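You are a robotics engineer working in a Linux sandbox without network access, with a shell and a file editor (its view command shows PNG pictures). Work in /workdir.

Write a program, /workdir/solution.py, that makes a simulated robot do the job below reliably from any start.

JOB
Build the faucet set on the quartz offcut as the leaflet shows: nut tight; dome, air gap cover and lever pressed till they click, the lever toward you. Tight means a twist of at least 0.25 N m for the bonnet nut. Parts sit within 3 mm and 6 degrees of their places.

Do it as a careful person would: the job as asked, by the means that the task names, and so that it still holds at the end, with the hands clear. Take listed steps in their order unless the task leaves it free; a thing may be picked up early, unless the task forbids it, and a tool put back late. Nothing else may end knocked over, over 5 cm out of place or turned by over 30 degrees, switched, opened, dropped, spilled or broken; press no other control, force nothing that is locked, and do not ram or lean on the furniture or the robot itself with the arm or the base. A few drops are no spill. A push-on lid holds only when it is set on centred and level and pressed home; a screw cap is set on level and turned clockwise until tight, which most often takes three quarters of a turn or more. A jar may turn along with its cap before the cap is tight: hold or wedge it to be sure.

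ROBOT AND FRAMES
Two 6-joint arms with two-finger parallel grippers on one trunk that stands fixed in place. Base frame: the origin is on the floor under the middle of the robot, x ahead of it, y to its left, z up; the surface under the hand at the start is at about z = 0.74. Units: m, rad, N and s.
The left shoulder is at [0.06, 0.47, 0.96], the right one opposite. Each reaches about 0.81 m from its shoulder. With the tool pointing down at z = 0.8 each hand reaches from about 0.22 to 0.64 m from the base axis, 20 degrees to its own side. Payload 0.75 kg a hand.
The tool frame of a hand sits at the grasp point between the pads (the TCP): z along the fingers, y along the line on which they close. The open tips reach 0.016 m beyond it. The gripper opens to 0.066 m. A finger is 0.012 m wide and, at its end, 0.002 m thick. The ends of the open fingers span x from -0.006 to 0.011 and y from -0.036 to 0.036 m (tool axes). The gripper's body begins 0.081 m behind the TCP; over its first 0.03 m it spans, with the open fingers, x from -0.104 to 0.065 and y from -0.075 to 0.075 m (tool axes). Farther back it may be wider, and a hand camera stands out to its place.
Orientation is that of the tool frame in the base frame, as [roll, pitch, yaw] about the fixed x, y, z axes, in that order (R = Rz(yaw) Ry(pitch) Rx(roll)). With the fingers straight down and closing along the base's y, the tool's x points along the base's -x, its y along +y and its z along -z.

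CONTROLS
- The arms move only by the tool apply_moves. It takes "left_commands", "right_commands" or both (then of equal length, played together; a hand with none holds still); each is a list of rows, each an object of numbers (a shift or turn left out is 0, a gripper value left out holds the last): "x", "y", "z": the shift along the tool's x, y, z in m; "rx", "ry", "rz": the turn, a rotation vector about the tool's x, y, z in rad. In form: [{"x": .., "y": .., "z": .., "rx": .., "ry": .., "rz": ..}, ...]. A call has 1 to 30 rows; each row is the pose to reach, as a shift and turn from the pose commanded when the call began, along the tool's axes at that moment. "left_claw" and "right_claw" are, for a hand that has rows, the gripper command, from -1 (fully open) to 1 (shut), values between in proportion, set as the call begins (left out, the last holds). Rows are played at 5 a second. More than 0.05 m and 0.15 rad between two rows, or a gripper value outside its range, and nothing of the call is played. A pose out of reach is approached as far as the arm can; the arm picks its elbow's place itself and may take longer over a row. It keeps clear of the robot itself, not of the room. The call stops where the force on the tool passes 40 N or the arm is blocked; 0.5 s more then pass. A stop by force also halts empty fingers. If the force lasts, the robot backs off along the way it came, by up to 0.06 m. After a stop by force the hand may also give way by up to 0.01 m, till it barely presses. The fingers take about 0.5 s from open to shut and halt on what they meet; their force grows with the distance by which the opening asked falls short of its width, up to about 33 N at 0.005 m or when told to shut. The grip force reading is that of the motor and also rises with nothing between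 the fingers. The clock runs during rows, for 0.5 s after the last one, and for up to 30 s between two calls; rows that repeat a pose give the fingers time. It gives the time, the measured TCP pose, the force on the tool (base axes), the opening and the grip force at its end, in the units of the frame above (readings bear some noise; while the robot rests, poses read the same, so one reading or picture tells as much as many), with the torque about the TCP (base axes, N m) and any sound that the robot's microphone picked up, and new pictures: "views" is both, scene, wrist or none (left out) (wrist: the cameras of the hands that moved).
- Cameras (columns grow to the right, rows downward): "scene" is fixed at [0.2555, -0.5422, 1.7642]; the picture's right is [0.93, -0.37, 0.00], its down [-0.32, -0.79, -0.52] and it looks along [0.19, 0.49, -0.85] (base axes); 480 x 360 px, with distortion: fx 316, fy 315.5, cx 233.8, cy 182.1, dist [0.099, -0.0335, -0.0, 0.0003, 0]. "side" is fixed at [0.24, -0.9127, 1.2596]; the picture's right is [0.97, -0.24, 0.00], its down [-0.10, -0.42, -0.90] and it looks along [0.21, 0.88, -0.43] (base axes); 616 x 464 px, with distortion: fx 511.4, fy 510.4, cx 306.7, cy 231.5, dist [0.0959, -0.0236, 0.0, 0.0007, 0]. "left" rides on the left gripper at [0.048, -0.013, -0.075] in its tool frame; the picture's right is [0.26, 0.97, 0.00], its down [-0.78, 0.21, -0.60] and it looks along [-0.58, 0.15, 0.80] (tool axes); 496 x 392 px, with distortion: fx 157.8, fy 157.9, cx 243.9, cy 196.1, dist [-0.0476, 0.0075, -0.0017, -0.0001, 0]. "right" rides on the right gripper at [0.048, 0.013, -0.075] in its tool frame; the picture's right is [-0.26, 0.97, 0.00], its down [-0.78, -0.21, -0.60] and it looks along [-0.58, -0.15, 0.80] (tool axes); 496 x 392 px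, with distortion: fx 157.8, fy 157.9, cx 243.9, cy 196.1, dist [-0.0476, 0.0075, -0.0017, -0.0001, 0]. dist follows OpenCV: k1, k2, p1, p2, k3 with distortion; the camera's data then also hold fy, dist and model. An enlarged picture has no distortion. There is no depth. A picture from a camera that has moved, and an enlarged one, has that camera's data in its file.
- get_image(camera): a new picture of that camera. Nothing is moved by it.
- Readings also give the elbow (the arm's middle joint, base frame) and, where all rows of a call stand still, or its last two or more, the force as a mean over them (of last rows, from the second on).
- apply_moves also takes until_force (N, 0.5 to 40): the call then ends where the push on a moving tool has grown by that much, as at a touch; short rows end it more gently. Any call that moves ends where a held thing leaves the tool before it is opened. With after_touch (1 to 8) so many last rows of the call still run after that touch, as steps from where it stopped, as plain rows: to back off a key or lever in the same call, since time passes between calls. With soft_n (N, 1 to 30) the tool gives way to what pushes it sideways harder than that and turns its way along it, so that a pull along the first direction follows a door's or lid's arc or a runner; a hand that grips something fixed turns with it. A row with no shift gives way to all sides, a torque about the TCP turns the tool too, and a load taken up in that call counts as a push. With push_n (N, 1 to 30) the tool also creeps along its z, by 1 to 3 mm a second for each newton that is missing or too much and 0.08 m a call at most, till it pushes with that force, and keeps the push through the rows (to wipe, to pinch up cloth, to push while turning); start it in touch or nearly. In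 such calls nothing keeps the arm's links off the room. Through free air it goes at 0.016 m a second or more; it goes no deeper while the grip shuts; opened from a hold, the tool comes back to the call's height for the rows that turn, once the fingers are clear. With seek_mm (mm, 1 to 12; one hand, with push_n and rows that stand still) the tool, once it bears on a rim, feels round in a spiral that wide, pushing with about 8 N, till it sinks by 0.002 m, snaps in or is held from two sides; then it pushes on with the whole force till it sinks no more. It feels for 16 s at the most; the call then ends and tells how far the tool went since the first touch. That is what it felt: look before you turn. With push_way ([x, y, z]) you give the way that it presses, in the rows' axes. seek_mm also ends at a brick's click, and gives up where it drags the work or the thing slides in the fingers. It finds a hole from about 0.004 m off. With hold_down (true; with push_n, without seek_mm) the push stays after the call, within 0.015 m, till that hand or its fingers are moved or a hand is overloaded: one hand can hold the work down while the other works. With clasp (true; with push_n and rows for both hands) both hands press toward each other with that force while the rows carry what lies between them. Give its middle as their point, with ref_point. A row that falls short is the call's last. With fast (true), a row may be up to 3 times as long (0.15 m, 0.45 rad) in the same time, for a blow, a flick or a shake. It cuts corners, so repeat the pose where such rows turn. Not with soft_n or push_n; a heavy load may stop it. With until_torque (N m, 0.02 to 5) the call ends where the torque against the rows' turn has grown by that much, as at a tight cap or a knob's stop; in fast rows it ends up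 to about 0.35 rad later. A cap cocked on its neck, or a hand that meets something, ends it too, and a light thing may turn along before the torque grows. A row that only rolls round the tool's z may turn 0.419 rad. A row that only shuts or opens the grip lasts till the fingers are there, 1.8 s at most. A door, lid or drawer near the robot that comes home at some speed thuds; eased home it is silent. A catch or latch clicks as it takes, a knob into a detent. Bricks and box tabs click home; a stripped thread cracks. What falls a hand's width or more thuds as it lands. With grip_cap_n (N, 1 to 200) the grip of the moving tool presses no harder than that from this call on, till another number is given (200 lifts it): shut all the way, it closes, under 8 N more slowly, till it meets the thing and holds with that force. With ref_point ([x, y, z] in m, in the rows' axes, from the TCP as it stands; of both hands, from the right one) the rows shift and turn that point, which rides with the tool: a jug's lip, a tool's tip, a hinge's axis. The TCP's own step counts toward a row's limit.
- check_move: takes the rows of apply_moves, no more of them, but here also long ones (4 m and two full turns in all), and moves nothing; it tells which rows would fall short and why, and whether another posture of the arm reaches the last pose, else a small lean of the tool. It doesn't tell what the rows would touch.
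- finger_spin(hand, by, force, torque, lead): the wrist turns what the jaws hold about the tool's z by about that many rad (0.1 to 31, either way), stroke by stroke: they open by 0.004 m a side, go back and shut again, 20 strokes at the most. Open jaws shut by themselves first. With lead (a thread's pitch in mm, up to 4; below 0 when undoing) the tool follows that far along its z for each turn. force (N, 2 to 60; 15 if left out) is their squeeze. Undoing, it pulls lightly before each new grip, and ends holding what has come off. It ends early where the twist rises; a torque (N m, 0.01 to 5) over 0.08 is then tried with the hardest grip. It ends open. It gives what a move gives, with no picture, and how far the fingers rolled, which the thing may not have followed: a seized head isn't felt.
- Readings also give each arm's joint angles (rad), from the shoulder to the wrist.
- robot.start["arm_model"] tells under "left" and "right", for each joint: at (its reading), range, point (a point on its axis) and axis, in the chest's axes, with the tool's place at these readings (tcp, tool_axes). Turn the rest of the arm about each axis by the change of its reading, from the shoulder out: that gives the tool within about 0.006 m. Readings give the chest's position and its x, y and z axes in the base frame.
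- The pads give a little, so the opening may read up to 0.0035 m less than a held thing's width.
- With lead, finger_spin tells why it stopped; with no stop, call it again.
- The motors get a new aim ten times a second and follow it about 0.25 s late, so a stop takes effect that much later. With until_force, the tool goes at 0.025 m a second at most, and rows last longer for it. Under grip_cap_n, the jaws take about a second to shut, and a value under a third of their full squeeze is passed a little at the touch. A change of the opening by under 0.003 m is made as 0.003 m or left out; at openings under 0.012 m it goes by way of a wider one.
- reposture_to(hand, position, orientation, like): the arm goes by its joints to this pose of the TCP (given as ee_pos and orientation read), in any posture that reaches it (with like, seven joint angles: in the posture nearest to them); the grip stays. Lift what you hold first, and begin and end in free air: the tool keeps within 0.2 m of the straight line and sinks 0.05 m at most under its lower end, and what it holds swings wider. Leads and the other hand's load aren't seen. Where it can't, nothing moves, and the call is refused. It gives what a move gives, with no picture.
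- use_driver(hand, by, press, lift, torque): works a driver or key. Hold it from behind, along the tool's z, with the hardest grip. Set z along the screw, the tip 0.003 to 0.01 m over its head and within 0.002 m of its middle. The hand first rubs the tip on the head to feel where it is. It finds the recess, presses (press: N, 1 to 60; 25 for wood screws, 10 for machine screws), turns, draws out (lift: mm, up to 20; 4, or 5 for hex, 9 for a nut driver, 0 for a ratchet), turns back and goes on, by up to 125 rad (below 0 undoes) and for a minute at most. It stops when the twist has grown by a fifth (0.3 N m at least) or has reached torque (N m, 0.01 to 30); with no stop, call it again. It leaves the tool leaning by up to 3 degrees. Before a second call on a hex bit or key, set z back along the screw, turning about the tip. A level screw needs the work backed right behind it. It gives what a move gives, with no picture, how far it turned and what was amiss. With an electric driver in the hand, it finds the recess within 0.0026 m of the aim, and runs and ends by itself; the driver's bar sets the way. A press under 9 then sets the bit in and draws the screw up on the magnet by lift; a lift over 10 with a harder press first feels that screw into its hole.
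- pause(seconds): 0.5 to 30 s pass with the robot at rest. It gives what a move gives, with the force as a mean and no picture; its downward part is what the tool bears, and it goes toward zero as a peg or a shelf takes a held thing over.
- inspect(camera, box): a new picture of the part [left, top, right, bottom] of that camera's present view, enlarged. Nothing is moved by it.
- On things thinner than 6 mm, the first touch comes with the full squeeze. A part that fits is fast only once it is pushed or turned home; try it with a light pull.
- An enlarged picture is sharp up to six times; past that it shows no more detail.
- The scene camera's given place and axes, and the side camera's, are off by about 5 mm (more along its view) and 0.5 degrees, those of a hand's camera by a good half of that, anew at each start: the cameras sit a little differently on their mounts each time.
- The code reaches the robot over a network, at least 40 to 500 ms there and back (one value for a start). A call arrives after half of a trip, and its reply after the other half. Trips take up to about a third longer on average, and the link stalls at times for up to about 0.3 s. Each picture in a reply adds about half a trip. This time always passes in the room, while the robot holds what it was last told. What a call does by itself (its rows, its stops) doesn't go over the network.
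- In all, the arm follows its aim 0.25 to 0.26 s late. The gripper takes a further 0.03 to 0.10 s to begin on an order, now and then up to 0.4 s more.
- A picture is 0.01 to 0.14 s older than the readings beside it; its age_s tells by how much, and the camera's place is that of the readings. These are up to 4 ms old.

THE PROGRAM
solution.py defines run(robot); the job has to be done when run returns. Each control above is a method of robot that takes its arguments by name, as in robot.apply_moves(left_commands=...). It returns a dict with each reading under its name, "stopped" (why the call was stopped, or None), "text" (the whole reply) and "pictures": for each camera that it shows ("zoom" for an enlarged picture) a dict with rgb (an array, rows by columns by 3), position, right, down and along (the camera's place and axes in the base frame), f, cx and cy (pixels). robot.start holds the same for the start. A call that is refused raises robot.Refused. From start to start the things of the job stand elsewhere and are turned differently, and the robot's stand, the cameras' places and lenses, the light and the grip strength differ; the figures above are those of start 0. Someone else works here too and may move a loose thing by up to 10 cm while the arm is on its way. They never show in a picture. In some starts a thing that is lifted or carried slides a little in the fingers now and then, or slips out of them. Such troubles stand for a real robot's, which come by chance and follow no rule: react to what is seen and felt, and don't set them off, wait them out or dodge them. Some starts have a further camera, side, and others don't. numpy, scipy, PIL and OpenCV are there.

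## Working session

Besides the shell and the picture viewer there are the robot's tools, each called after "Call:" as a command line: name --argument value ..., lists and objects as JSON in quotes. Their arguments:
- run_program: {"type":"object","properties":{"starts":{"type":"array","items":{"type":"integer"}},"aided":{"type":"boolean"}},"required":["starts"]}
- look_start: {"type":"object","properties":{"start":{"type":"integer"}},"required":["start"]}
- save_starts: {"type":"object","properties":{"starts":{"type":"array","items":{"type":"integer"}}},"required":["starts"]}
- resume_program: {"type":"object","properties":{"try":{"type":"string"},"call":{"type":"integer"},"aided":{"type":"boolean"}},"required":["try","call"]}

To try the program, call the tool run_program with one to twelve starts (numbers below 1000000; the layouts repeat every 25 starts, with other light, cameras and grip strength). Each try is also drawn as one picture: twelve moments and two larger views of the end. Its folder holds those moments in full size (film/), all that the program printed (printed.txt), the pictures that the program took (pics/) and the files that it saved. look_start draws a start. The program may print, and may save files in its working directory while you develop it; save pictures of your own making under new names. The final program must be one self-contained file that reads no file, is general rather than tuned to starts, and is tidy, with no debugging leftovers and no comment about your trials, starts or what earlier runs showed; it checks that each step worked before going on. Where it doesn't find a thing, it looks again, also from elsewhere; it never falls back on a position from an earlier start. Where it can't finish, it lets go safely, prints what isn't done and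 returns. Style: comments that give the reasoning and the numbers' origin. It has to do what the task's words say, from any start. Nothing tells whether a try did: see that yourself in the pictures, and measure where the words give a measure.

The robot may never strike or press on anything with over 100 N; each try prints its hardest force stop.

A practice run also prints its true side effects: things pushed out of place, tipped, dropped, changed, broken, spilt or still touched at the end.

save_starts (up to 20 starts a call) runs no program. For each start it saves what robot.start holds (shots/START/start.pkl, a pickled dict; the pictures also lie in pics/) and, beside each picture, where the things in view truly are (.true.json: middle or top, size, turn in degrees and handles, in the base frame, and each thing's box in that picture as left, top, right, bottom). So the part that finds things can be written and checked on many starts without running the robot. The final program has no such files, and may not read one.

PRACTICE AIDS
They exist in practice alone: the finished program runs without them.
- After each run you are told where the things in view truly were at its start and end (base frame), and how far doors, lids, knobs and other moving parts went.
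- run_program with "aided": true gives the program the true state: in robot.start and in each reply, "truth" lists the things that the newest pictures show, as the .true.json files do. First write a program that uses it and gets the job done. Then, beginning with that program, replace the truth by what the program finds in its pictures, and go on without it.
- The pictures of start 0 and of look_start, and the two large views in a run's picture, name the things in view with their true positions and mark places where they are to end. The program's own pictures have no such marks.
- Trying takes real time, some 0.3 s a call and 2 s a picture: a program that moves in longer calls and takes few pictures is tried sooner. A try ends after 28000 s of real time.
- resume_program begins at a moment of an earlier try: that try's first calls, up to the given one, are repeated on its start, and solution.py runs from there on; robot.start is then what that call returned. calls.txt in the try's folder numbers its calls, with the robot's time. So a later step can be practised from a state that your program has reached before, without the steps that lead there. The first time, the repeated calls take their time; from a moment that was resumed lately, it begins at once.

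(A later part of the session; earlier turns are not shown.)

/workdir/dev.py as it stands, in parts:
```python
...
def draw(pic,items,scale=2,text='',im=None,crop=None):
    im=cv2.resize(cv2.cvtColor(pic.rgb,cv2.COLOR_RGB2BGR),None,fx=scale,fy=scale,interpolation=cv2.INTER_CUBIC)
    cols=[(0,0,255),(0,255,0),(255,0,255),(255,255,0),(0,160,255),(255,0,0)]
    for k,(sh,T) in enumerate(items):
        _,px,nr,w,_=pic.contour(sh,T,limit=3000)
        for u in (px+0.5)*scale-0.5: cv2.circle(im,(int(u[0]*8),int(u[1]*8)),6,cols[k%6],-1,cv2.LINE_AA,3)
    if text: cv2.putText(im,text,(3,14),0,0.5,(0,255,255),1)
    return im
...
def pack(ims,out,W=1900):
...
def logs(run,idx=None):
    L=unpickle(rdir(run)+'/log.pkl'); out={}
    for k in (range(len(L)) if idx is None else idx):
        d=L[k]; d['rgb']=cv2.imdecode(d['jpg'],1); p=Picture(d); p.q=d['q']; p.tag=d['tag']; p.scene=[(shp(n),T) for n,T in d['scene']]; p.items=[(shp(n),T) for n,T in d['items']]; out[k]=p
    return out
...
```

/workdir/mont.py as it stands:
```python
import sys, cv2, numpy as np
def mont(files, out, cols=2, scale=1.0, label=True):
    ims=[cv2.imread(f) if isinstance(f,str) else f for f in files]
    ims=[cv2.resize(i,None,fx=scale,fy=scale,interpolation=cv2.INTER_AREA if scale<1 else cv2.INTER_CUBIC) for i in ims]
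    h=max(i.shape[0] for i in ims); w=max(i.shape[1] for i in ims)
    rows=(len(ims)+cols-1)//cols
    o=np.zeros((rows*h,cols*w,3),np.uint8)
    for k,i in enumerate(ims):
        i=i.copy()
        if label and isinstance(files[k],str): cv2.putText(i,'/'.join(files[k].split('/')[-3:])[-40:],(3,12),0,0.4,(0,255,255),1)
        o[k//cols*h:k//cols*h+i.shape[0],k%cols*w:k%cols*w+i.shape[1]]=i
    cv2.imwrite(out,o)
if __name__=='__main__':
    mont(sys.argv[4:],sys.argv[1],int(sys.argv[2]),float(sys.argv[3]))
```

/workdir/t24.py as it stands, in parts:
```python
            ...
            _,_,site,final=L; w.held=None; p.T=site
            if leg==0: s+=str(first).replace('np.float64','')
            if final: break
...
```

```bash
cd /workdir; awk -F'[][]' '$2>=250 && $2<=285' runs/021_start214/notes.txt | cut -c1-210; echo; awk -F'[][]' '$2>=150 && $2<=186' runs/021_start223/notes.txt | cut -c1-210
```

```text
[251] #92 seat upper bearing ring ev=15.91 slab=[ 0.8  0.4  0.5  1.3  2.2 -5.7]
[253] #93 seat upper bearing ring ev=9.43 slab=[-0.8  0.2 -0.7  3.5 -1.  -1.9]
[253] #94 mounted upper bearing ring ev=12.19 T=[ -0.2   0.6  62.7   2.1  -0.6 -74.8]
[253] #95 mounted upper bearing ring ev=12.19 T=[ -0.2   0.6  62.7   2.1  -0.6 -74.8]
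[253] CHECKPOINT done3 clock=503.00 cpu=155.74 MB=328
[258]    found shape=CARTRIDGE like=1.50 ev=18.95 next=[] T=[-112.7 -178.4  -18.7    0.3  -31.8]
[258] #96 identify missing=[]
[258] #97 identify missing=[]
[258]    plan legs=[(right  36 37 [0.00 0.00] 0 0.50 0.50)]
[260] #98 sight cartridge ev=17.62 like=1.38 off=[ 0.2 -0.3  0.  -0.7 -8.  -3.1]
[262] #99 sight cartridge ev=18.20 like=1.36 off=[ 0.2  0.2 -0.   1.9  3.1 -5.4]
[264] at grasp off=[-0.1  0.6  0.7  7.7 -0.5  3.5]
[265] gripped width=23.80 wanted=24.90 force=32.90
[267] #100 held cartridge ev=17.82 off=[-0.1 -0.  -0.8  9.4 -8.1 -8.9] w=23.80
[267]    plan legs=[(right  36 36 [0.00 0.00] 0 0.00 0.40)]
[268]    -> stopped=stopped in row 4 (right hand): the held thing left the tool; the commanded pose is now the measured one heard=None
[268] TROUBLE what=stopped in row 4 (right hand): the held thing left the tool; the commanded pose is now the measured one
[275]    found shape=CARTRIDGE like=1.30 ev=14.26 next=[0.83 0.80] T=[ -76.2 -121.2  -36.9   90.4   -5.5]
[275] #101 identify missing=[]
[275] #102 identify missing=[]
[275] TROUBLE what=no grip brings the cartridge to its seat
[282]    found shape=CARTRIDGE like=1.40 ev=20.61 next=[0.82 0.87] T=[ -76.4 -120.9  -37.3   90.3   -5.5]
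[282] #103 identify missing=[]
[282] #104 identify missing=[]
[282] TROUBLE what=no grip brings the cartridge to its seat

[150] #58 seat lower bearing ring ev=22.27 slab=[-0.6  0.1  0.1 -2.   1.4  2. ]
[152] #59 seat lower bearing ring ev=18.87 slab=[-0.8 -0.3 -0.1 -0.8 -3.   1.5]
[152] #60 mounted lower bearing ring ev=9.30 T=[  0.7   0.5  10.8   1.7  -1.6 -73.8]
[152] #61 mounted lower bearing ring ev=9.30 T=[  0.7   0.5  10.8   1.7  -1.6 -73.8]
[152] CHECKPOINT done1 clock=353.40 cpu=124.11 MB=320
[156]    found shape=SPOUT like=1.11 ev=17.29 next=[0.84] T=[ 85.  290.3 -30.4  15.8 -32.6]
[156] #62 identify missing=[]
[156] #63 identify missing=[]
[156]    plan legs=[(left  35 37 [0.00 0.00] -119 1.20 2.40)]
[156]    plan legs=[(left  35 37 [0.00 0.00] -119 1.20 2.40)]
[158] #64 sight spout ev=12.10 like=1.22 off=[ 0.6  1.6 -1.4 -6.3  2.1 -6.5]
[160] #65 sight spout ev=12.47 like=1.22 off=[ 0.5  0.4 -0.2 -0.7  0.3  3.8]
[167] at grasp off=[ 1.  -1.1  2.3 -9.1 -2.7  4.5]
[168] gripped width=49.90 wanted=54.00 force=33.10
[169]    -> stopped=stopped in row 7 (left hand): the held thing left the tool; the commanded pose is now the measured one heard=None
[169] TROUBLE what=stopped in row 7 (left hand): the held thing left the tool; the commanded pose is now the measured one
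[176]    found shape=SPOUT like=1.15 ev=16.45 next=[] T=[ 76.1 260.7 -38.   89.5 -33.8]
[176] #66 identify missing=[]
[176] #67 identify missing=[]
[176] TROUBLE what=no grip brings the spout to its seat
[183]    found shape=SPOUT like=1.16 ev=13.31 next=[0.81 0.82] T=[ 76.7 261.6 -38.5  92.8 -33.9]
[183] #68 identify missing=[]
[183] #69 identify missing=[]
[183] TROUBLE what=no grip brings the spout to its seat
```

```bash
cd /workdir; awk -F'[][]' '$2>=262' runs/021_start221/notes.txt | cut -c1-200 | sed 's/np.float64//g; s/(the readings.*//' | grep -v -- "->" | head -120
```

```text
[264] #96 seat upper bearing ring ev=12.44 slab=[-1.9  1.5 -0.6 -2.8  2.5 -3.7]
[266] #97 seat upper bearing ring ev=12.02 slab=[ 0.4  0.6  0.5  1.6  0.5 -0.2]
[266] #98 mounted upper bearing ring ev=14.34 T=[ -0.2  -0.2  62.4   0.9  -1.6 -73.3]
[266] #99 mounted upper bearing ring ev=14.34 T=[ -0.2  -0.2  62.4   0.9  -1.6 -73.3]
[266] CHECKPOINT done3 clock=645.00 cpu=159.95 MB=329
[270]    found shape=CARTRIDGE like=1.39 ev=11.96 next=[] T=[-139.4    3.1  -18.     0.3  -77.4]
[270] #100 identify missing=[]
[270] #101 identify missing=[]
[270]    plan legs=[(right  58 58 [0.00 0.00] 0 2.20 0.60)]
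[270]    plan legs=[(right  58 58 [0.00 0.00] 0 2.20 0.60)]
[270]    risky risk=0.23 aside=[False True] tight=[40.  16.4]
[272] #102 sight cartridge ev=13.05 like=1.37 off=[ -0.3   0.   -1.1  -5.8  -6.3 -91.3]
[274] #103 sight cartridge ev=14.48 like=1.35 off=[ 0.  -0.1 -0.3  2.9  7.9 28.7]
[276] at grasp off=[ 0.5  0.2  0.8  4.7  1.6 -6.1]
[277] gripped width=23.60 wanted=24.90 force=33.30
[279] #104 held cartridge ev=12.36 off=[ -0.3   0.7  -0.7   7.1   9.  -11. ] w=23.60
[279]    plan legs=[(right  57 58 [0.00 0.00] 0 0.00 0.60)]
[279]    risky risk=0.82 aside=[True False] tight=[-0.2 12.4]
[280] TROUBLE what=stopped in row 12 (right hand): the force on the tool passed its limit at 40 N 
[284] #105 held cartridge ev=7.20 off=[ 0.9  0.5 -1.3  1.8 44.2 10.3] w=23.60
[284]    plan legs=[(right  54 61 [0.00 0.00] 0 0.00 0.70)]
[284]    risky risk=0.57 aside=[True False] tight=[-0.6 12.4]
[285] TROUBLE what=stopped in row 12 (right hand): the force on the tool passed its limit at 40 N 
[289] #106 held cartridge ev=4.60 off=[  2.8   1.  -13.5  27.8 299.1   6.5] w=24.50
[289]    plan legs=[(right  52 78 [-99.00 -159.00] 59 0.00 1.20) (right  21 21 [0.00 0.00] 0 0.30 0.30)]
[289]    risky risk=-0.16 aside=[False True] tight=[ 7.6 17.3]
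[292] #107 held cartridge ev=12.69 off=[  1.6  -0.1 -21.2  69.1 448.8  21.5] w=23.60
[294] put off=[ -1.9   1.2   0.3 -51.8 -45.3 -11.2]
[300]    found shape=CARTRIDGE like=1.27 ev=12.37 next=[] T=[ -90.9 -156.3  -18.2    0.   -62. ]
[300] #108 identify missing=[]
[300] #109 identify missing=[]
[300]    plan legs=[(right  21 21 [0.00 0.00] 0 0.30 0.30)]
[302] #110 sight cartridge ev=3.17 like=0.24 off=[ -0.6   2.6   1.2  -2.7  15.7 -81.1]
[302] TROUBLE what=the cartridge isn't where it was
[309]    found shape=CARTRIDGE like=1.48 ev=17.95 next=[] T=[ -90.1 -156.1  -18.2    0.3  -63.8]
[309] #111 identify missing=[]
[309] #112 identify missing=[]
[311]    found shape=CARTRIDGE like=1.07 ev=7.46 next=[0.90] T=[ -90.2 -155.5  -19.1    0.1  -64.9]
[311] #113 identify missing=[]
[311]    plan legs=[(right  22 21 [0.00 0.00] 0 0.30 0.30)]
[313] #114 sight cartridge ev=1.18 like=0.10 off=[ 1.3  2.9 -1.3 13.5 -3.3 41.9]
[313] TROUBLE what=the cartridge isn't where it was
[320]    found shape=CARTRIDGE like=1.46 ev=18.12 next=[] T=[ -90.6 -156.1  -17.8    0.4  -64.3]
[320] #115 identify missing=[]
[320] #116 identify missing=[]
[322]    found shape=CARTRIDGE like=1.16 ev=7.36 next=[0.94] T=[ -90.  -155.   -18.7    0.3  -62.6]
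[322] #117 identify missing=[]
[322]    plan legs=[(right  12 11 [0.00 0.00] 0 0.30 0.60)]
[323] TROUBLE what=stopped in row 4 (right hand): the force on the tool passed its limit at 44 N 
[330]    found shape=CARTRIDGE like=1.47 ev=19.24 next=[] T=[ -90.5 -156.1  -18.3    0.2  -62.6]
[330] #118 identify missing=[]
[330] #119 identify missing=[]
[332]    found shape=CARTRIDGE like=1.41 ev=11.48 next=[0.98 0.99 0.99] T=[ -90.3 -155.1  -18.7    0.3  -62.4]
[332] #120 identify missing=[]
[332]    plan legs=[(right  37 37 [0.00 0.00] 0 0.50 0.50)]
[334] #121 sight cartridge ev=17.10 like=1.50 off=[-0.3 -0.4 -0.1 -3.3  0.3 11.3]
[335] TROUBLE what=stopped in row 5 (right hand): the force on the tool passed its limit at 50 N 
[342]    found shape=CARTRIDGE like=1.45 ev=17.70 next=[] T=[ -90.5 -156.2  -18.3    0.4  -64.7]
[342] #122 identify missing=[]
[342] #123 identify missing=[]
[344]    found shape=CARTRIDGE like=1.37 ev=11.15 next=[1.03] T=[ -89.9 -155.5  -18.7    0.3  -62.1]
[344] #124 identify missing=[]
[344]    plan legs=[(right  15 15 [0.00 0.00] 0 0.50 0.60)]
[346] #125 sight cartridge ev=11.95 like=1.50 off=[ -0.5  -0.4   1.2   8.4   2.4 -38.3]
[348] #126 sight cartridge ev=13.12 like=1.49 off=[ 0.3  0.2 -0.4  4.3 -8.2 -9.2]
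[355] at grasp off=[  4.4   4.1  12.4  23.9 -23.5   0.8]
[355] TROUBLE what=the hand doesn't get to the cartridge
[362]    found shape=CARTRIDGE like=1.45 ev=18.74 next=[] T=[ -90.8 -156.   -18.4    0.3  -64.1]
[362] #127 identify missing=[]
[362] #128 identify missing=[]
[364]    found shape=CARTRIDGE like=1.33 ev=9.28 next=[0.98 1.00] T=[ -89.6 -155.   -18.8    0.2  -62. ]
[364] #129 identify missing=[]
[364]    plan legs=[(right  15 15 [0.00 0.00] 0 0.40 0.70)]
[367] #130 sight cartridge ev=13.79 like=1.48 off=[-0.6 -0.6  0.4 -2.4  1.8 11.8]
[369] #131 sight cartridge ev=14.15 like=1.46 off=[-0.1 -0.1  0.1  1.5  4.2 11.2]
[376] at grasp off=[  8.2   4.   16.6  32.1 -39.5 -11.3]
[376] TROUBLE what=the hand doesn't get to the cartridge
[383]    found shape=CARTRIDGE like=1.48 ev=19.18 next=[] T=[ -90.3 -155.8  -19.2    0.2  -64.2]
[383] #132 identify missing=[]
[383] #133 identify missing=[]
[385]    found shape=CARTRIDGE like=1.38 ev=11.15 next=[1.01 0.84] T=[ -89.9 -155.3  -19.1    0.2  -61.8]
[385] #134 identify missing=[]
[385]    plan legs=[(right  37 37 [0.00 0.00] 0 0.70 0.50)]
[387] #135 sight cartridge ev=15.83 like=1.36 off=[-0.5  0.3 -0.  -0.7 -1.6 15.4]
[389] #136 sight cartridge ev=18.32 like=1.30 off=[ -0.   -0.1  -0.2  -2.1   1.9 -15.5]
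[390] TROUBLE what=stopped in row 4 (right hand): the force on the tool passed its limit at 43 N 
[397]    found shape=CARTRIDGE like=1.37 ev=17.15 next=[] T=[ -90.2 -155.9  -18.     0.7  -64.2]
[397] #137 identify missing=[]
[397] #138 identify missing=[]
[399]    found shape=CARTRIDGE like=1.39 ev=11.31 next=[1.03 0.80] T=[ -89.7 -155.1  -19.     0.2  -61.7]
[399] #139 identify missing=[]
[399]    plan legs=[(right  22 21 [0.00 0.00] 0 0.70 0.70)]
[401] #140 sight cartridge ev=16.28 like=1.40 off=[-0.9 -0.6  0.8  4.5 -6.6  6.8]
[403] #141 sight cartridge ev=17.79 like=1.39 off=[-0.4 -0.  -0.1 -0.2  3.6 -3.6]
[407] at grasp off=[ 1.  -0.3 -0.3 -2.  -1.6  5.1]
[408] gripped width=23.60 wanted=24.90 force=32.90
[410] #142 held cartridge ev=14.70 off=[ -0.6  -0.7  -0.5 -10.7   2.1  -1.6] w=23.60
[410]    plan legs=[(right  21 22 [0.00 0.00] 0 0.00 0.60)]
[410]    risky risk=-0.13 aside=[True False] tight=[18.2 12.4]
[411] TROUBLE what=stopped in row 7 (right hand): the held thing left the tool; the commanded pose is now the measured one
[418]    found shape=CARTRIDGE like=1.13 ev=10.19 next=[0.89 0.80] T=[-101.2  -55.4  -39.3   89.3   -4.8]
[418] #143 identify missing=[]
[418] #144 identify missing=[]
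[420]    found shape=CARTRIDGE like=1.33 ev=8.86 next=[] T=[-101.   -55.3  -38.4   90.4   -3.8]
[420] #145 identify missing=[]
[420]    plan legs=[(right makeshift 21 22 [-197.00 84.00] 10 1.40 1.20) (left  40 51 [-205.00 122.00] 75 0.20 0.30) (right  21 21 [0.00 0.00] 0 0.30 0.30)]
[422] #146 sight cartridge ev=13.42 like=1.57 off=[ -0.4  -0.6  -0.9   2.7 -45.    1. ]
[423] TROUBLE what=stopped in row 5 (right hand): the force on the tool passed its limit at 64 N 
[430]    found shape=CARTRIDGE like=1.03 ev=14.40 next=[] T=[-101.3  -55.4  -38.3   89.4   -4. ]
[430] #147 identify missing=[]
[430] #148 identify missing=[]
[430]    plan legs=[(right makeshift 36 36 [-125.00 -133.00] -138 2.20 0.90) (right  25 70 [-102.00 -160.00] 180 0.10 1.00) (right  21 21 [0.00 0.00] 0 0.30 0.40)]
[432] #149 sight cartridge ev=12.37 like=1.55 off=[ -0.6  -0.7  -0.1 -12.9 -22.7 -10.4]
[434] #150 sight cartridge ev=13.29 like=1.56 off=[ 0.5  0.4 -0.6  2.8 -3.3 -0.9]
[436] TROUBLE what=stopped in row 11 (right hand): the force on the tool passed its limit at 40 N 
[443]    found shape=CARTRIDGE like=1.45 ev=18.44 next=[0.90] T=[-101.5  -55.4  -37.7   89.6   -4.3]
[443] #151 identify missing=[]
[443] #152 identify missing=[]
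[443]    plan legs=[(right makeshift 50 50 [-135.00 -149.00] -108 1.60 1.40) (right  25 70 [-39.00 -201.00] -45 0.80 0.70) (right  21 21 [0.00 0.00] 0 0.30 0.30)]
[445] #153 sight cartridge ev=11.84 like=1.54 off=[ -0.5  -1.1  -0.6 -17.3 -50.4   2.7]
```

```bash
cd /workdir; cat sh.py; python sh.py 021_start221 0.8 2 100 101 102 103 104 105 106 107 108 110; ls runs/021_start221/film
```

```text
from dev import *
# usage: sh.py RUN scale nitems idx...
run,scale,n=sys.argv[1],float(sys.argv[2]),int(sys.argv[3]); L=logs(run,[int(a) for a in sys.argv[4:]])
pack([draw(p,p.items[:n],scale,p.tag) for p in L.values()],'v/a.png',2020)
00_0s.png
01_48s.png
02_74s.png
03_115s.png
04_163s.png
05_265s.png
06_334s.png
07_470s.png
08_668s.png
09_874s.png
10_971s.png
11_1093s.png
```

View /workdir/v/a.png

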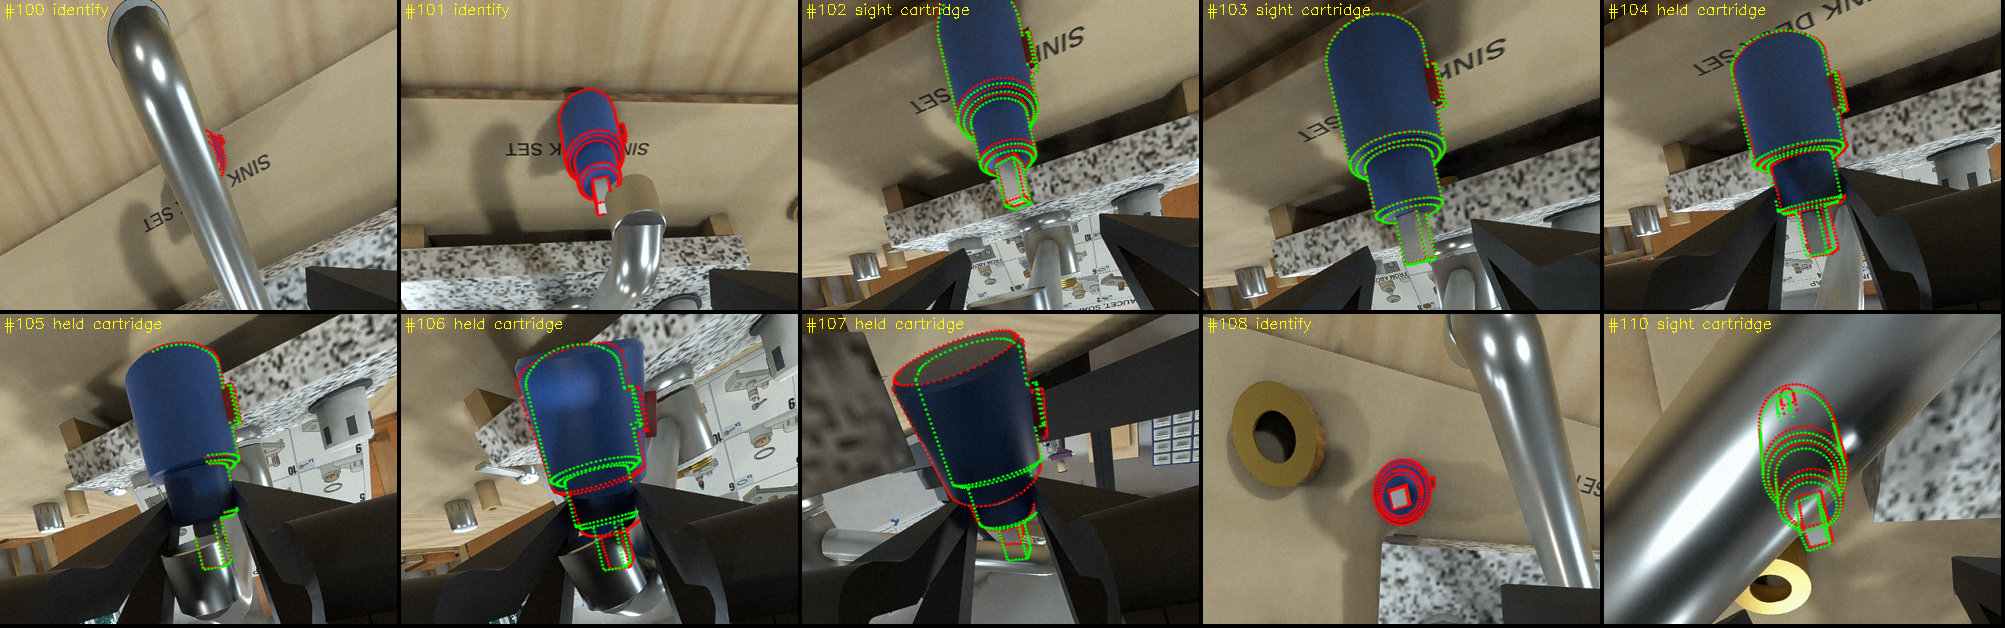

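View /workdir/runs/021_start221/film.png

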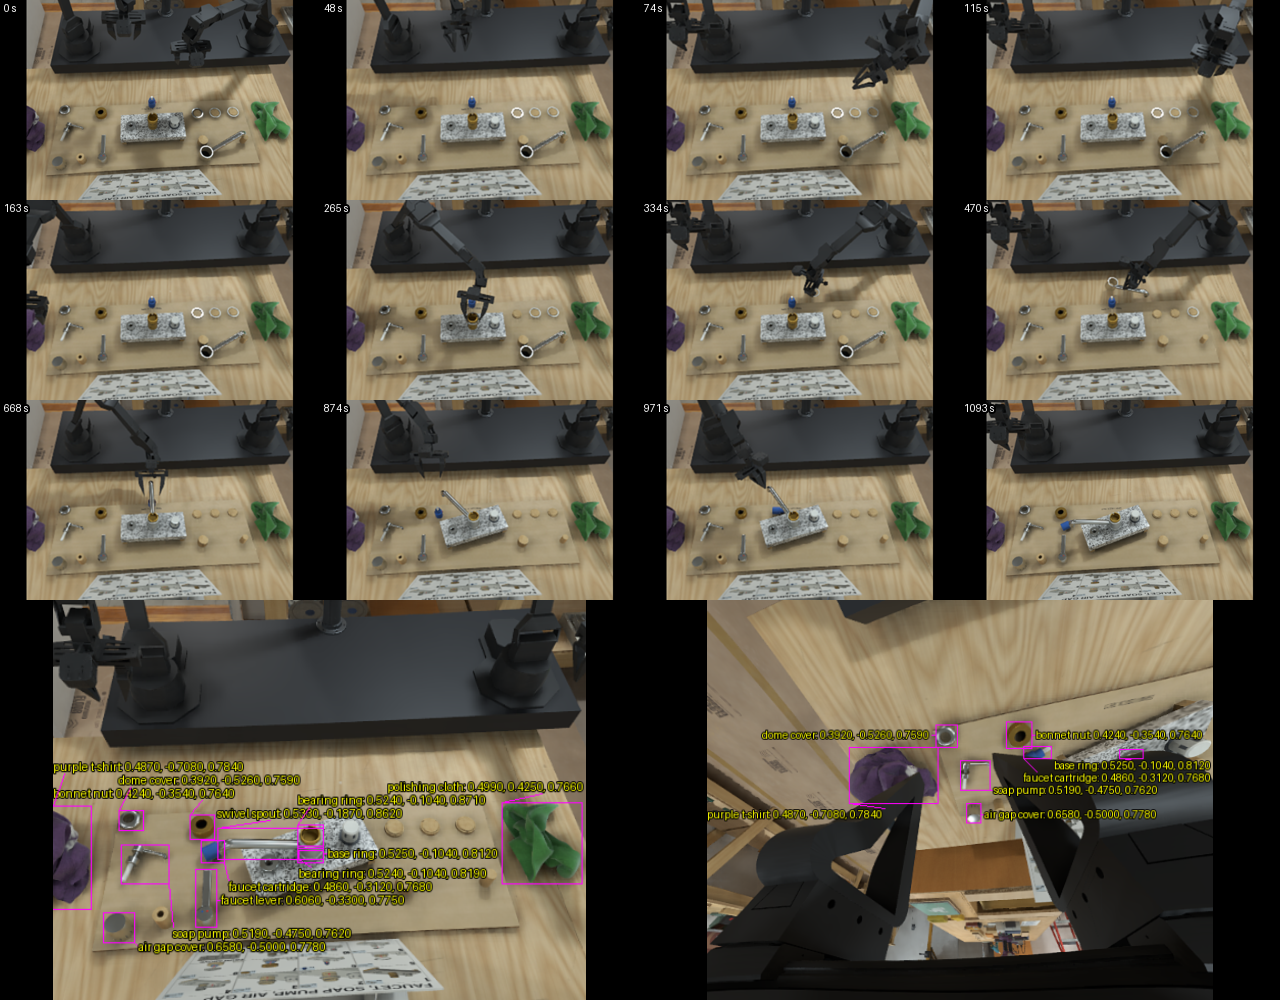

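```bash
cd /workdir; for r in 205 214 217; do echo == $r; awk -F'[][]' '$2>=140 && $2<=186' runs/021_start$r/notes.txt | cut -c1-170 | sed 's/np.float64//g' | grep -v -E "identify|->|seat"; done; for r in 215 218 220 221 222 224 207; do grep -E "gripped width=.*wanted=(54|20)" runs/021_start$r/notes.txt | head -3 | tr '\n' ' '; echo; done
```

```text
== 205
[140] #56 mounted lower bearing ring ev=9.26 T=[ -0.5   0.5  10.7   0.6   0.2 -75. ]
[140] #57 mounted lower bearing ring ev=9.26 T=[ -0.5   0.5  10.7   0.6   0.2 -75. ]
[140] CHECKPOINT done1 clock=291.60 cpu=126.25 MB=329
[144]    found shape=SPOUT like=1.22 ev=20.34 next=[0.83] T=[ 85.8 327.9 -32.   15.9 -52.8]
[144]    plan legs=[(left  42 44 [0.00 0.00] -119 0.90 2.40)]
[144]    plan legs=[(left  42 44 [0.00 0.00] -119 0.90 2.40)]
[146] #60 sight spout ev=13.46 like=1.23 off=[-0.7  1.   0.3 -0.8  8.9  1.6]
[148] #61 sight spout ev=13.25 like=1.23 off=[ 0.1 -0.2  0.5 -5.1  3.4 -2.4]
[152] at grasp off=[-0.2 -0.5 -0.4 -3.7  3.3 -3. ]
[153] gripped width=50.60 wanted=54.00 force=33.10
[154] TROUBLE what=stopped in row 10 (left hand): the held thing left the tool; the commanded pose is now the measured one
[161]    found shape=SPOUT like=1.19 ev=20.98 next=[] T=[ 81.3 319.2 -30.3  15.8 -54.9]
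[161]    plan legs=[(left  62 58 [0.00 0.00] -119 1.10 3.00)]
[161]    plan legs=[(left  62 58 [0.00 0.00] -119 1.10 3.00)]
[163] #64 sight spout ev=14.01 like=1.20 off=[  0.9   0.5  -0.3 -11.2  18.4  -0.1]
[165] #65 sight spout ev=13.01 like=1.19 off=[ 0.1  0.1  0.  -2.3  1.2 -1.1]
[168] at grasp off=[ 0.5  0.6 -1.1 -7.9 -2.  -0.2]
[169] gripped width=52.80 wanted=54.00 force=32.80
[171] #66 held spout ev=9.39 off=[ -1.2   0.9  -1.7  14.7 -40.8   2.5] w=52.80
[171]    plan legs=[(left  59 55 [0.00 0.00] -119 0.00 2.90)]
[171]    plan legs=[(left  59 55 [0.00 0.00] -119 0.00 2.90)]
[173] #67 held spout ev=9.09 off=[  0.1  -0.    0.6  -1.5 -14.    5.8] w=52.80
[177] settled off=[-0.2  1.7 -4.8  4.1 12.6  8.9]
[178] down z=76.00 off=[-0.9  1.3 -2.8 -5.9  8.   6.4] F=[ 1.2 -1.7  1.4]
[179] down z=72.00 off=[-0.7  1.4 -3.7 -3.  13.2  9.2] F=[-5.   7.4  1.6]
[180] down z=68.00 off=[-0.1  0.1 -3.3 -5.3  9.6  7. ] F=[-6.5  8.4  1.6]
[181] #69 held spout ev=9.20 off=[ -0.7  -0.2   1.    1.  -19.7  -5.5] w=53.00
[182] down z=56.76 off=[-0.9  0.5 -4.5 -5.1 12.3  7.3] F=[-0.3  2.7  0.6]
[183] down z=45.52 off=[-0.5  0.  -3.9 -1.4  9.8  9.2] F=[ 1.6 -1.1  3.1]
[184] down z=34.28 off=[ -0.2   0.    0.9 -10.5   2.8  -2.3] F=[ 1.8 -2.   3.6]
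[185] down z=23.04 off=[-0.3 -0.2  1.5 -6.3  1.9  4.8] F=[-0.8  2.3  5.1]
[186] down z=11.80 off=[  0.2  -0.4   2.6 -10.1   2.9   4.1] F=[-0.7  1.1  6.1]
== 214
[143] #56 mounted lower bearing ring ev=8.67 T=[ -0.6   0.8  10.6   0.8   1.  -75.4]
[143] #57 mounted lower bearing ring ev=8.67 T=[ -0.6   0.8  10.6   0.8   1.  -75.4]
[143] CHECKPOINT done1 clock=303.70 cpu=126.47 MB=328
[147]    found shape=SPOUT like=1.16 ev=18.83 next=[] T=[106.  329.  -30.4  15.  -15.1]
[147]    plan legs=[(left  45 37 [0.00 0.00] 0 17.50 19.10)]
[147]    plan legs=[(left makeshift 22 22 [-205.00 -50.00] -90 0.90 0.90) (right  46 44 [0.00 0.00] 0 0.60 0.70)]
[149] #60 sight spout ev=6.96 like=1.09 off=[  1.8  -0.3  -0.3   2.9 -20.5 -37.4]
[151] #61 sight spout ev=6.74 like=1.09 off=[ -0.2   0.   -0.3 -10.7   4.   41.5]
[153] at grasp off=[-0.   0.3  1.2  2.2 -0.1  3.8]
[154] gripped width=20.20 wanted=20.00 force=33.10
[155] TROUBLE what=stopped in row 10 (left hand): the held thing left the tool; the commanded pose is now the measured one
[162]    found shape=SPOUT like=1.16 ev=18.78 next=[0.80] T=[105.1 328.7 -30.2  15.1 -14.6]
[162]    plan legs=[(left  45 37 [0.00 0.00] 0 17.40 19.10)]
[162]    plan legs=[(left makeshift 21 22 [-205.00 -50.00] -90 2.40 0.90) (right  46 44 [0.00 0.00] 0 0.60 0.70)]
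[164] #64 sight spout ev=6.62 like=1.08 off=[  1.   -0.7  -1.2  -2.8 -14.4 -38.2]
[166] #65 sight spout ev=6.29 like=1.10 off=[  2.3   0.3   0.5   5.  -10.9  41.4]
[169] at grasp off=[-0.4  0.7 -0.3  0.6  0.4  1.4]
[170] gripped width=20.20 wanted=20.00 force=32.90
[172] #66 held spout ev=5.29 off=[  2.3   0.   -2.6  34.6  23.8 -13. ] w=20.20
[172]    plan legs=[(left makeshift 22 23 [-205.00 -50.00] -90 0.00 0.80) (right  46 44 [0.00 0.00] 0 0.60 0.70)]
[174] #67 held spout ev=6.08 off=[ -4.3   1.7   1.3 -18.4 -52.1  19.6] w=20.20
[176] put off=[ 0.8 -0.2 -0.9  0.4  0.5  4.1]
[182]    found shape=SPOUT like=1.19 ev=16.92 next=[0.96 0.84] T=[-208.4   43.8  -44.2   16.6  -88.6]
[182]    plan legs=[(right  44 44 [0.00 0.00] 0 0.90 0.70)]
[185] #70 sight spout ev=11.82 like=1.21 off=[  3.    0.1  -1.4  25.5 -29.    4.5]
== 217
[140] #56 mounted lower bearing ring ev=8.67 T=[ -0.6   0.1  10.3   0.5   1.3 -60.1]
[140] #57 mounted lower bearing ring ev=8.67 T=[ -0.6   0.1  10.3   0.5   1.3 -60.1]
[140] CHECKPOINT done1 clock=297.70 cpu=129.92 MB=322
[144]    found shape=SPOUT like=1.14 ev=21.03 next=[] T=[ 129.9  332.8  -38.    21.6 -139.7]
[144]    plan legs=[(left  48 44 [0.00 0.00] -119 1.20 2.40)]
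[144]    plan legs=[(left  48 44 [0.00 0.00] -119 1.20 2.40)]
[146] #60 sight spout ev=12.51 like=1.28 off=[  1.9  -1.   -1.4  30.2 -20.2  21.9]
[148] #61 sight spout ev=12.82 like=1.26 off=[-0.2  0.4  0.2 16.3 10.5  1.8]
[153] at grasp off=[-0.1  0.2 -0.2  1.7 -0.9 -2.1]
[154] gripped width=52.10 wanted=54.00 force=33.40
[155] TROUBLE what=stopped in row 10 (left hand): the held thing left the tool; the commanded pose is now the measured one
[162]    found shape=SPOUT like=1.12 ev=18.47 next=[1.03] T=[ 118.4  328.8  -38.1   21.5 -141.5]
[162]    plan legs=[(left  48 44 [0.00 0.00] -119 1.40 2.70)]
[162]    plan legs=[(left  48 44 [0.00 0.00] -119 1.40 2.70)]
[165] #64 sight spout ev=9.54 like=1.30 off=[  0.9  -0.6  -2.   13.1 -18.4  38.5]
[167] #65 sight spout ev=10.08 like=1.27 off=[ -0.6  -0.    0.6  -8.8   2.9 -32.3]
[171] at grasp off=[ 0.1  0.2  0.8 -2.4  1.3  2.5]
[172] gripped width=52.60 wanted=54.00 force=33.00
[174] #66 held spout ev=11.70 off=[-1.3 -0.1 -2.9  7.3 94.3 12.5] w=52.40
[174]    plan legs=[(left  47 39 [0.00 0.00] -119 0.00 3.20)]
[174]    plan legs=[(left  47 39 [0.00 0.00] -119 0.00 3.20)]
[175] TROUBLE what=stopped in row 4 (left hand): the held thing left the tool; the commanded pose is now the measured one
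[182]    found shape=SPOUT like=1.11 ev=15.17 next=[1.03] T=[ 112.6  311.8  -34.9   19.5 -144.8]
[182]    plan legs=[(left  48 44 [0.00 0.00] -119 2.60 2.40)]
[182]    plan legs=[(left  48 44 [0.00 0.00] -119 2.60 2.40)]
[184] #69 sight spout ev=13.27 like=1.28 off=[ 0.4 -1.4 -0.8  9.  10.6 -1. ]
[186] #70 sight spout ev=12.81 like=1.27 off=[ 0.1 -0.  -0.1 14.1  5.1  0.7]
[119] gripped width=52.20 wanted=54.00 force=33.30 [153] gripped width=52.80 wanted=54.00 force=33.40 [202] gripped width=52.50 wanted=54.00 force=33.00 
[118] gripped width=52.40 wanted=54.00 force=33.00 [149] gripped width=53.10 wanted=54.00 force=33.20 [184] gripped width=53.50 wanted=54.00 force=10.20 
[116] gripped width=52.50 wanted=54.00 force=32.50 [158] gripped width=20.30 wanted=20.00 force=31.70 [179] gripped width=53.30 wanted=54.00 force=31.90 
[118] gripped width=52.40 wanted=54.00 force=33.00 [141] gripped width=50.80 wanted=54.00 force=32.90 [180] gripped width=20.10 wanted=20.00 force=33.00 
[118] gripped width=52.40 wanted=54.00 force=32.80 [151] gripped width=53.20 wanted=54.00 force=32.40 [198] gripped width=52.40 wanted=54.00 force=33.00 
[119] gripped width=50.80 wanted=54.00 force=32.90 [139] gripped width=50.80 wanted=54.00 force=32.70 [176] gripped width=53.20 wanted=54.00 force=32.80 
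[142] gripped width=52.50 wanted=54.00 force=33.10 [163] gripped width=50.80 wanted=54.00 force=32.80 [228] gripped width=20.30 wanted=20.00 force=33.40 
```

```bash
cd /workdir; python - <<'EOF'
from dev import *
a=logs('021_start214',[101,102]); b=logs('021_start223',[62,65,66,67])
pack([draw(p,p.items[:1],1.0,p.tag) for p in list(a.values())+list(b.values())],'v/a.png',1520)
EOF
```

```text
(no output)
```

View /workdir/v/a.png

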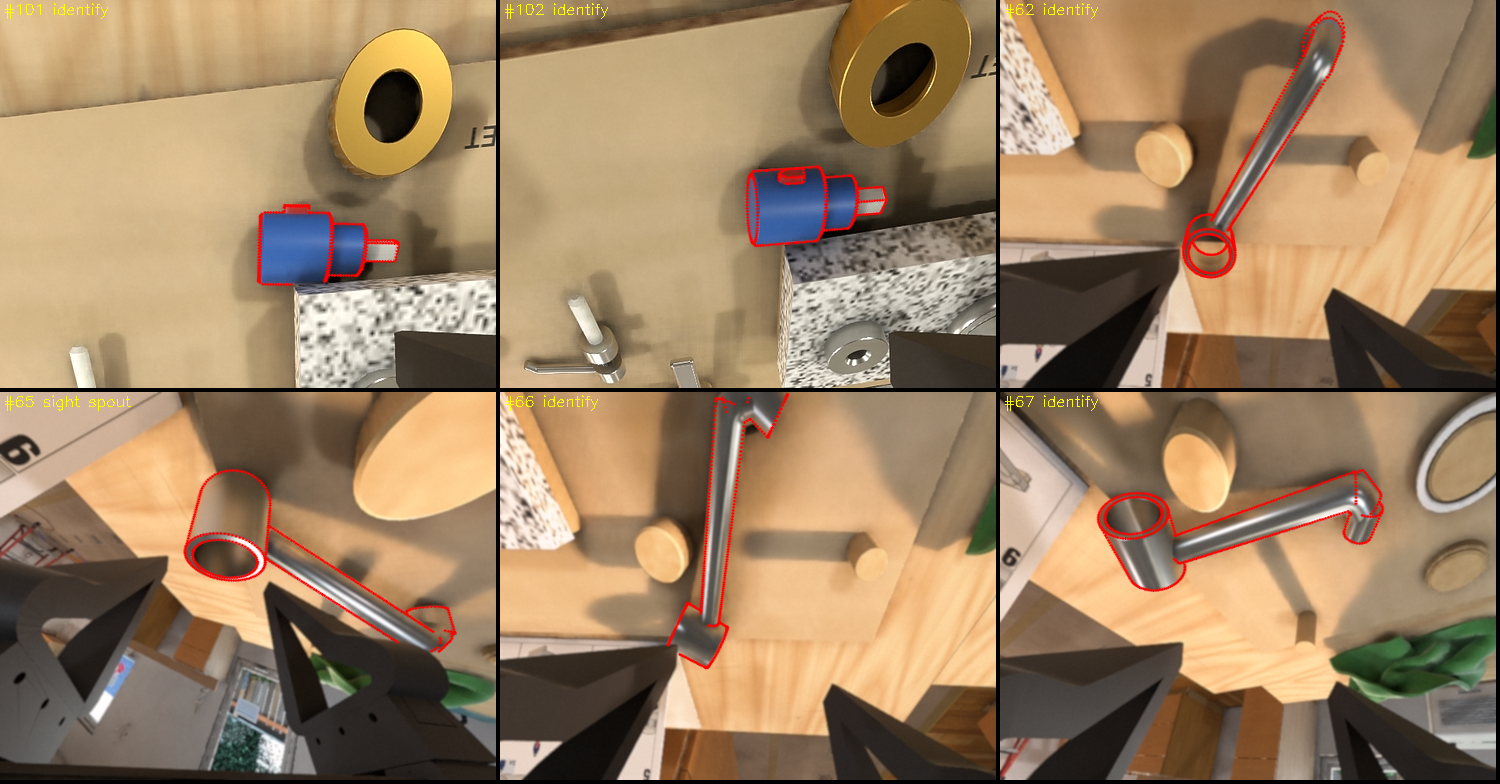

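```bash
cd /workdir; f(){ awk -F'[][]' -v a=$2 -v b=$3 '$2>=a && $2<=b' runs/021_start$1/notes.txt | sed 's/np.float64//g; s/(the readings.*//' | grep -v -E "identify" | cut -c1-135; }; echo 217; f 217 612 700; echo 218; f 218 505 600
```

```text
217
[618] at grasp off=[ 0.3  1.2  0.5  5.5 -2.6 -0.6]
[619] gripped width=50.80 wanted=52.40 force=32.70
[621] #181 held dome ev=16.05 off=[-0.5  0.8 -0.1  4.3  1.1 -4.2] w=50.80
[621]    plan legs=[(right  36 36 [0.00 0.00] -29 0.00 3.20)]
[621]    plan legs=[(right  36 36 [0.00 0.00] -29 0.00 3.20)]
[623] #182 held dome ev=11.26 off=[-0.  -0.   0.1 -1.1 -1.9  0.7] w=50.80
[623] #183 seat dome ev=16.10 slab=[-0.9  0.7 -0.4  3.   2.1  0.2]
[628] #184 held dome ev=11.25 off=[-0.   0.   0.1  0.6 -2.  -1.2] w=50.80
[628] #185 seat dome ev=13.71 slab=[ 0.7  0.7 -1.3  5.3 -3.1  1.8]
[632] settled off=[  2.8   0.9   8.4  14.1 -14.3  -6.1]
[633] down z=106.00 off=[  1.8   0.9   8.   13.  -11.1   0.9] F=[3.  3.9 2.1]
[634] #186 held dome ev=10.25 off=[ 0.  -0.   0.   1.4 -1.3 -1.6] w=50.80
[634] #187 seat dome ev=12.25 slab=[ 0.3  0.6 -1.2  4.9  0.6  3.5]
[638] wiggled stalls=1 before=114.02 after=120.29
[639] #188 held dome ev=11.04 off=[ 0.1 -0.   0.1 -1.6 -0.1  1.1] w=50.60
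[639] #189 seat dome ev=12.94 slab=[ 0.   0.4 -1.   6.  -2.8 -2.5]
[644] wiggled stalls=2 before=120.31 after=117.63
[645] #190 held dome ev=11.12 off=[ 0.1  0.  -0.1 -0.5  1.3 -0.2] w=50.60
[645] #191 seat dome ev=11.99 slab=[ 0.5  0.8 -1.4  7.6 -3.5  4. ]
[650] wiggled stalls=3 before=117.61 after=109.19
[651] down z=102.00 off=[  1.7   0.7   7.2  10.3 -12.8  -2.6] F=[ 0.3 -0.3  1.4]
[652] #192 held dome ev=10.48 off=[ 0.  -0.  -0.   0.2 -1.  -0.3] w=50.60
[652] #193 seat dome ev=12.03 slab=[ 0.4  0.6 -1.1  4.2 -0.1 -2.4]
[657] wiggled stalls=4 before=109.37 after=108.70
[658] #194 held dome ev=10.47 off=[ 0.   0.  -0.   0.1 -3.6 -0.1] w=50.60
[658] #195 seat dome ev=11.61 slab=[-0.5  0.5 -0.8  4.   0.9 -0.9]
[663] wiggled stalls=5 before=108.83 after=107.59
[663] TROUBLE what=the dome jams
[667] #196 held dome ev=17.27 off=[ -0.1   0.1  -0.   -0.7 -14.1   0. ] w=50.60
[667]    plan legs=[(right  37 35 [0.00 0.00] -14 0.00 3.10)]
[667]    plan legs=[(right  37 35 [0.00 0.00] -14 0.00 3.10)]
[669] #197 held dome ev=9.94 off=[ 0.1 -0.1 -0.  -0.7  3.1  0.5] w=50.60
[669] #198 seat dome ev=12.97 slab=[ 0.2  0.1 -0.7  2.   0.   1.7]
[672] #199 held dome ev=9.88 off=[-0.   0.   0.1  0.5 -4.   0. ] w=50.60
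[672] #200 seat dome ev=10.60 slab=[ 0.1  0.7 -0.8  4.9 -0.3  0.7]
[675] settled off=[-0.5  0.3  0.5 -1.9  2.5  4.8]
[676] down z=106.00 off=[-0.5 -0.  -2.1  1.6 -1.3 -0.5] F=[-2.2 -1.8  2.7]
[677] down z=102.00 off=[-0.7 -0.4 -0.3 -3.7  1.4  3.5] F=[-10.6  -9.   -0.6]
[678] down z=98.00 off=[-0.  -0.4 -2.3 -0.4 -5.   1.4] F=[1.5 1.4 4.3]
[679] #201 held dome ev=9.86 off=[ 0.1  0.  -0.  -2.5  3.2  1.7] w=50.60
[679] #202 seat dome ev=8.97 slab=[-0.5 -0.5  0.2  0.9  1.7 -2.8]
[680] down z=88.50 off=[-0.1  1.2  3.8  5.8 -1.9  1.1] F=[1.8 1.9 6.4]
[681] press N=6.00 z=111.49 F=[3.8 3.9 5.5] w=50.60
[682] press N=12.00 z=111.58 F=[0.8 2.3 6.5] w=50.60
[683] press N=18.00 z=111.38 F=[ 7.5  8.8 11.5] w=50.60
[684] press N=24.00 z=109.66 F=[ 4.2  3.7 17.2] w=49.70
[689] #203 seat dome ev=11.38 slab=[-0.2  0.3 -0.   0.4  1.4 -1.2]
[691] #204 seat dome ev=8.26 slab=[-0.3  0.2  0.4 -3.1  2.1  2.6]
[691] #205 mounted dome ev=16.51 T=[  0.3   0.7  91.8  -0.4   0.2 -13. ]
[691] #206 mounted dome ev=16.51 T=[  0.3   0.7  91.8  -0.4   0.2 -13. ]
[693] #207 sight dome ev=14.81 like=1.49 off=[-0.1 -0.2  0.3  4.6 -1.7 44.3]
[695] #208 sight dome ev=16.86 like=1.48 off=[ 0.2  0.   0.2  1.7 -1.3  0.1]
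[698] at grasp off=[-0.6  0.3 -1.  -3.4  4.4  0.9]
[700] press N=8 z=123.37 F=[1.7 1.  7.4] w=32.60
218
[505] down z=98.00 off=[-0.9 -0.  -4.1 -5.2 -3.5  3.2] F=[-9.3 -8.2 -0.2]
[506] #175 held dome ev=9.69 off=[ 0.1  0.  -0.1 -2.6  5.  -1.3] w=49.30
[506] #176 seat dome ev=8.60 slab=[-0.1  0.1 -0.3 -1.3  1.2  1. ]
[507] down z=88.50 off=[-0.3  0.4  3.9  3.2  0.6  3.3] F=[2.5 2.1 8.1]
[508] press N=6.00 z=111.26 F=[-4.5 -2.4  3.8] w=49.30
[509] press N=12.00 z=111.15 F=[3.7 4.3 8.7] w=49.30
[510] press N=18.00 z=110.97 F=[ 9.   7.9 13. ] w=49.30
[511]    -> stopped=None heard=snap
[511] press N=24.00 z=110.28 F=[19.1 17.9 19.7] w=49.30
[516] #177 seat dome ev=10.96 slab=[-0.2  0.5 -0.8  2.1 -0.4  0.8]
[518] #178 seat dome ev=9.80 slab=[-0.2 -0.1  0.2  3.1 -5.4 -1.9]
[518] #179 mounted dome ev=18.84 T=[-0.2  0.2 91.8  0.2  1.  32.4]
[518] #180 mounted dome ev=18.84 T=[-0.2  0.2 91.8  0.2  1.  32.4]
[518] CHECKPOINT done6 clock=1044.60 cpu=184.01 MB=319
[522]    found shape=LEVER like=1.37 ev=25.10 next=[0.91 0.83 0.88] T=[  96.3 -206.8  -32.6    0.9    2.5]
[522]    plan legs=[(right  30 29 [0.00 0.00] 0 1.10 1.30)]
[524] #183 sight lever ev=10.98 like=1.27 off=[  1.7   0.2  -0.3   6.7 -58.8 -31.3]
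[526] #184 sight lever ev=9.76 like=1.20 off=[ 3.4  2.2 -2.  39.9 -9.1 -9.9]
[528] at grasp off=[-0.   0.1 -0.4 -3.4 -0.   1.4]
[529] gripped width=35.60 wanted=39.00 force=32.70
[530]    -> stopped=stopped in row 5 (right hand): the force on the tool passed its limit at 40 N 
[530] TROUBLE what=stopped in row 5 (right hand): the force on the tool passed its limit at 40 N 
[534] #185 held lever ev=11.66 off=[ -1.4  -0.3  -0.6 -23.8 -14.5 -11.6] w=35.50
[534]    plan legs=[(right  35 29 [0.00 0.00] 0 0.00 1.30)]
[536] #186 held lever ev=11.14 off=[ -1.3   0.6   2.3 -25.2  14.1 -16. ] w=35.50
[536] #187 seat lever ev=6.90 slab=[ 0.4  0.1 -0.2  0.4  1.2 -2.4]
[540] settled off=[ 0.2  0.1  0.7 -1.  -4.8  2.2]
[541] down z=124.00 off=[-1.   0.5 -2.1  2.8  4.6 -1.8] F=[1.8 1.2 4.4]
[542] down z=120.00 off=[ 0.6  0.6  1.8  2.9 -5.4 -0.1] F=[2.  2.9 6.5]
[543] down z=116.00 off=[ 0.9  1.2  5.8  8.9 -8.   0.7] F=[ 5.8  8.1 10.3]
[544] #188 held lever ev=10.99 off=[ 0.3 -0.2 -0.5  7.9  1.9 -3.7] w=35.50
[544] #189 seat lever ev=7.59 slab=[ 0.2  0.  -0.7 -2.7  1.4 -3.4]
[545] #190 held lever ev=11.25 off=[ 0.  -0.3  0.1  3.4  5.3 -5.3] w=35.50
[545] #191 seat lever ev=7.48 slab=[ 0.  -0.4 -0.8 -2.7  0.8 -1.7]
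[550] wiggled stalls=1 before=121.36 after=121.56
[551] #192 held lever ev=11.00 off=[ 0.4  0.1 -0.8  4.7 -3.2 -1.8] w=35.50
[551] #193 seat lever ev=7.13 slab=[-0.3 -0.2 -0.8 -2.6 -0.5 -0.1]
[557] wiggled stalls=2 before=121.78 after=122.03
[558] #194 held lever ev=10.94 off=[-0.5 -0.2  0.8 -3.2  3.8 -3.4] w=35.50
[558] #195 seat lever ev=7.20 slab=[ 0.3 -0.5 -0.5 -3.5 -1.2 -0.3]
[564] wiggled stalls=3 before=121.44 after=121.61
[565] #196 held lever ev=10.44 off=[  0.2   0.   -0.5   0.5 -14.1 -16. ] w=35.50
[565] #197 seat lever ev=6.55 slab=[-0.7 -0.2  0.1 -0.3  1.2  4.2]
[571] wiggled stalls=4 before=121.64 after=121.58
[572] #198 held lever ev=10.28 off=[  0.   -0.3  -0.4   6.3 -10.9  -9.1] w=35.50
[572] #199 seat lever ev=6.58 slab=[ 0.5  0.2 -0.1 -2.4 -0.8  0.2]
[578] wiggled stalls=5 before=121.82 after=122.05
[578] TROUBLE what=the lever jams
[582] #200 held lever ev=10.26 off=[ 1.8 -0.8 -3.5 43.5 -9.7 -4.8] w=35.50
[582]    plan legs=[(right  28 28 [0.00 0.00] 0 0.00 1.60)]
[584] #201 held lever ev=10.61 off=[  0.3  -0.1  -0.7   5.5 -10.9   8.1] w=35.50
[584] #202 seat lever ev=7.18 slab=[-0.1 -1.  -0.1 -0.6  0.1 -3.9]
[588] settled off=[-0.6 -1.4 -1.6 -7.6  5.8  5.7]
[589] down z=124.00 off=[ 0.4 -1.   0.2 -1.9 -0.9 -4.5] F=[ 9.8  9.5 -1.5]
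[590] down z=120.00 off=[  2.6   0.   -1.4   7.3 -11.   -1.1] F=[7.9 6.8 3.5]
[591] down z=116.00 off=[  2.6   0.    2.4   6.9 -10.    0.9] F=[8.5 6.8 2.8]
[592] #203 held lever ev=10.88 off=[  1.5   0.4  -1.1 -14.3  12.2  12. ] w=35.50
[592] #204 seat lever ev=7.73 slab=[-0.2  0.5 -0.2 -2.   0.   1.8]
[593] down z=103.00 off=[  3.1  -0.6  12.7  16.4 -12.7  -7.1] F=[ 1.2  0.2 11.4]
[594] #205 held lever ev=10.59 off=[  1.4   0.3  -0.9 -13.5  14.   11.5] w=35.50
[594] #206 seat lever ev=6.52 slab=[ 0.1 -0.1 -0.2 -2.5  1.9  0.2]
[599] wiggled stalls=1 before=115.74 after=107.85
[600] press N=6.00 z=128.87 F=[9.3 9.  7.2] w=35.60
```

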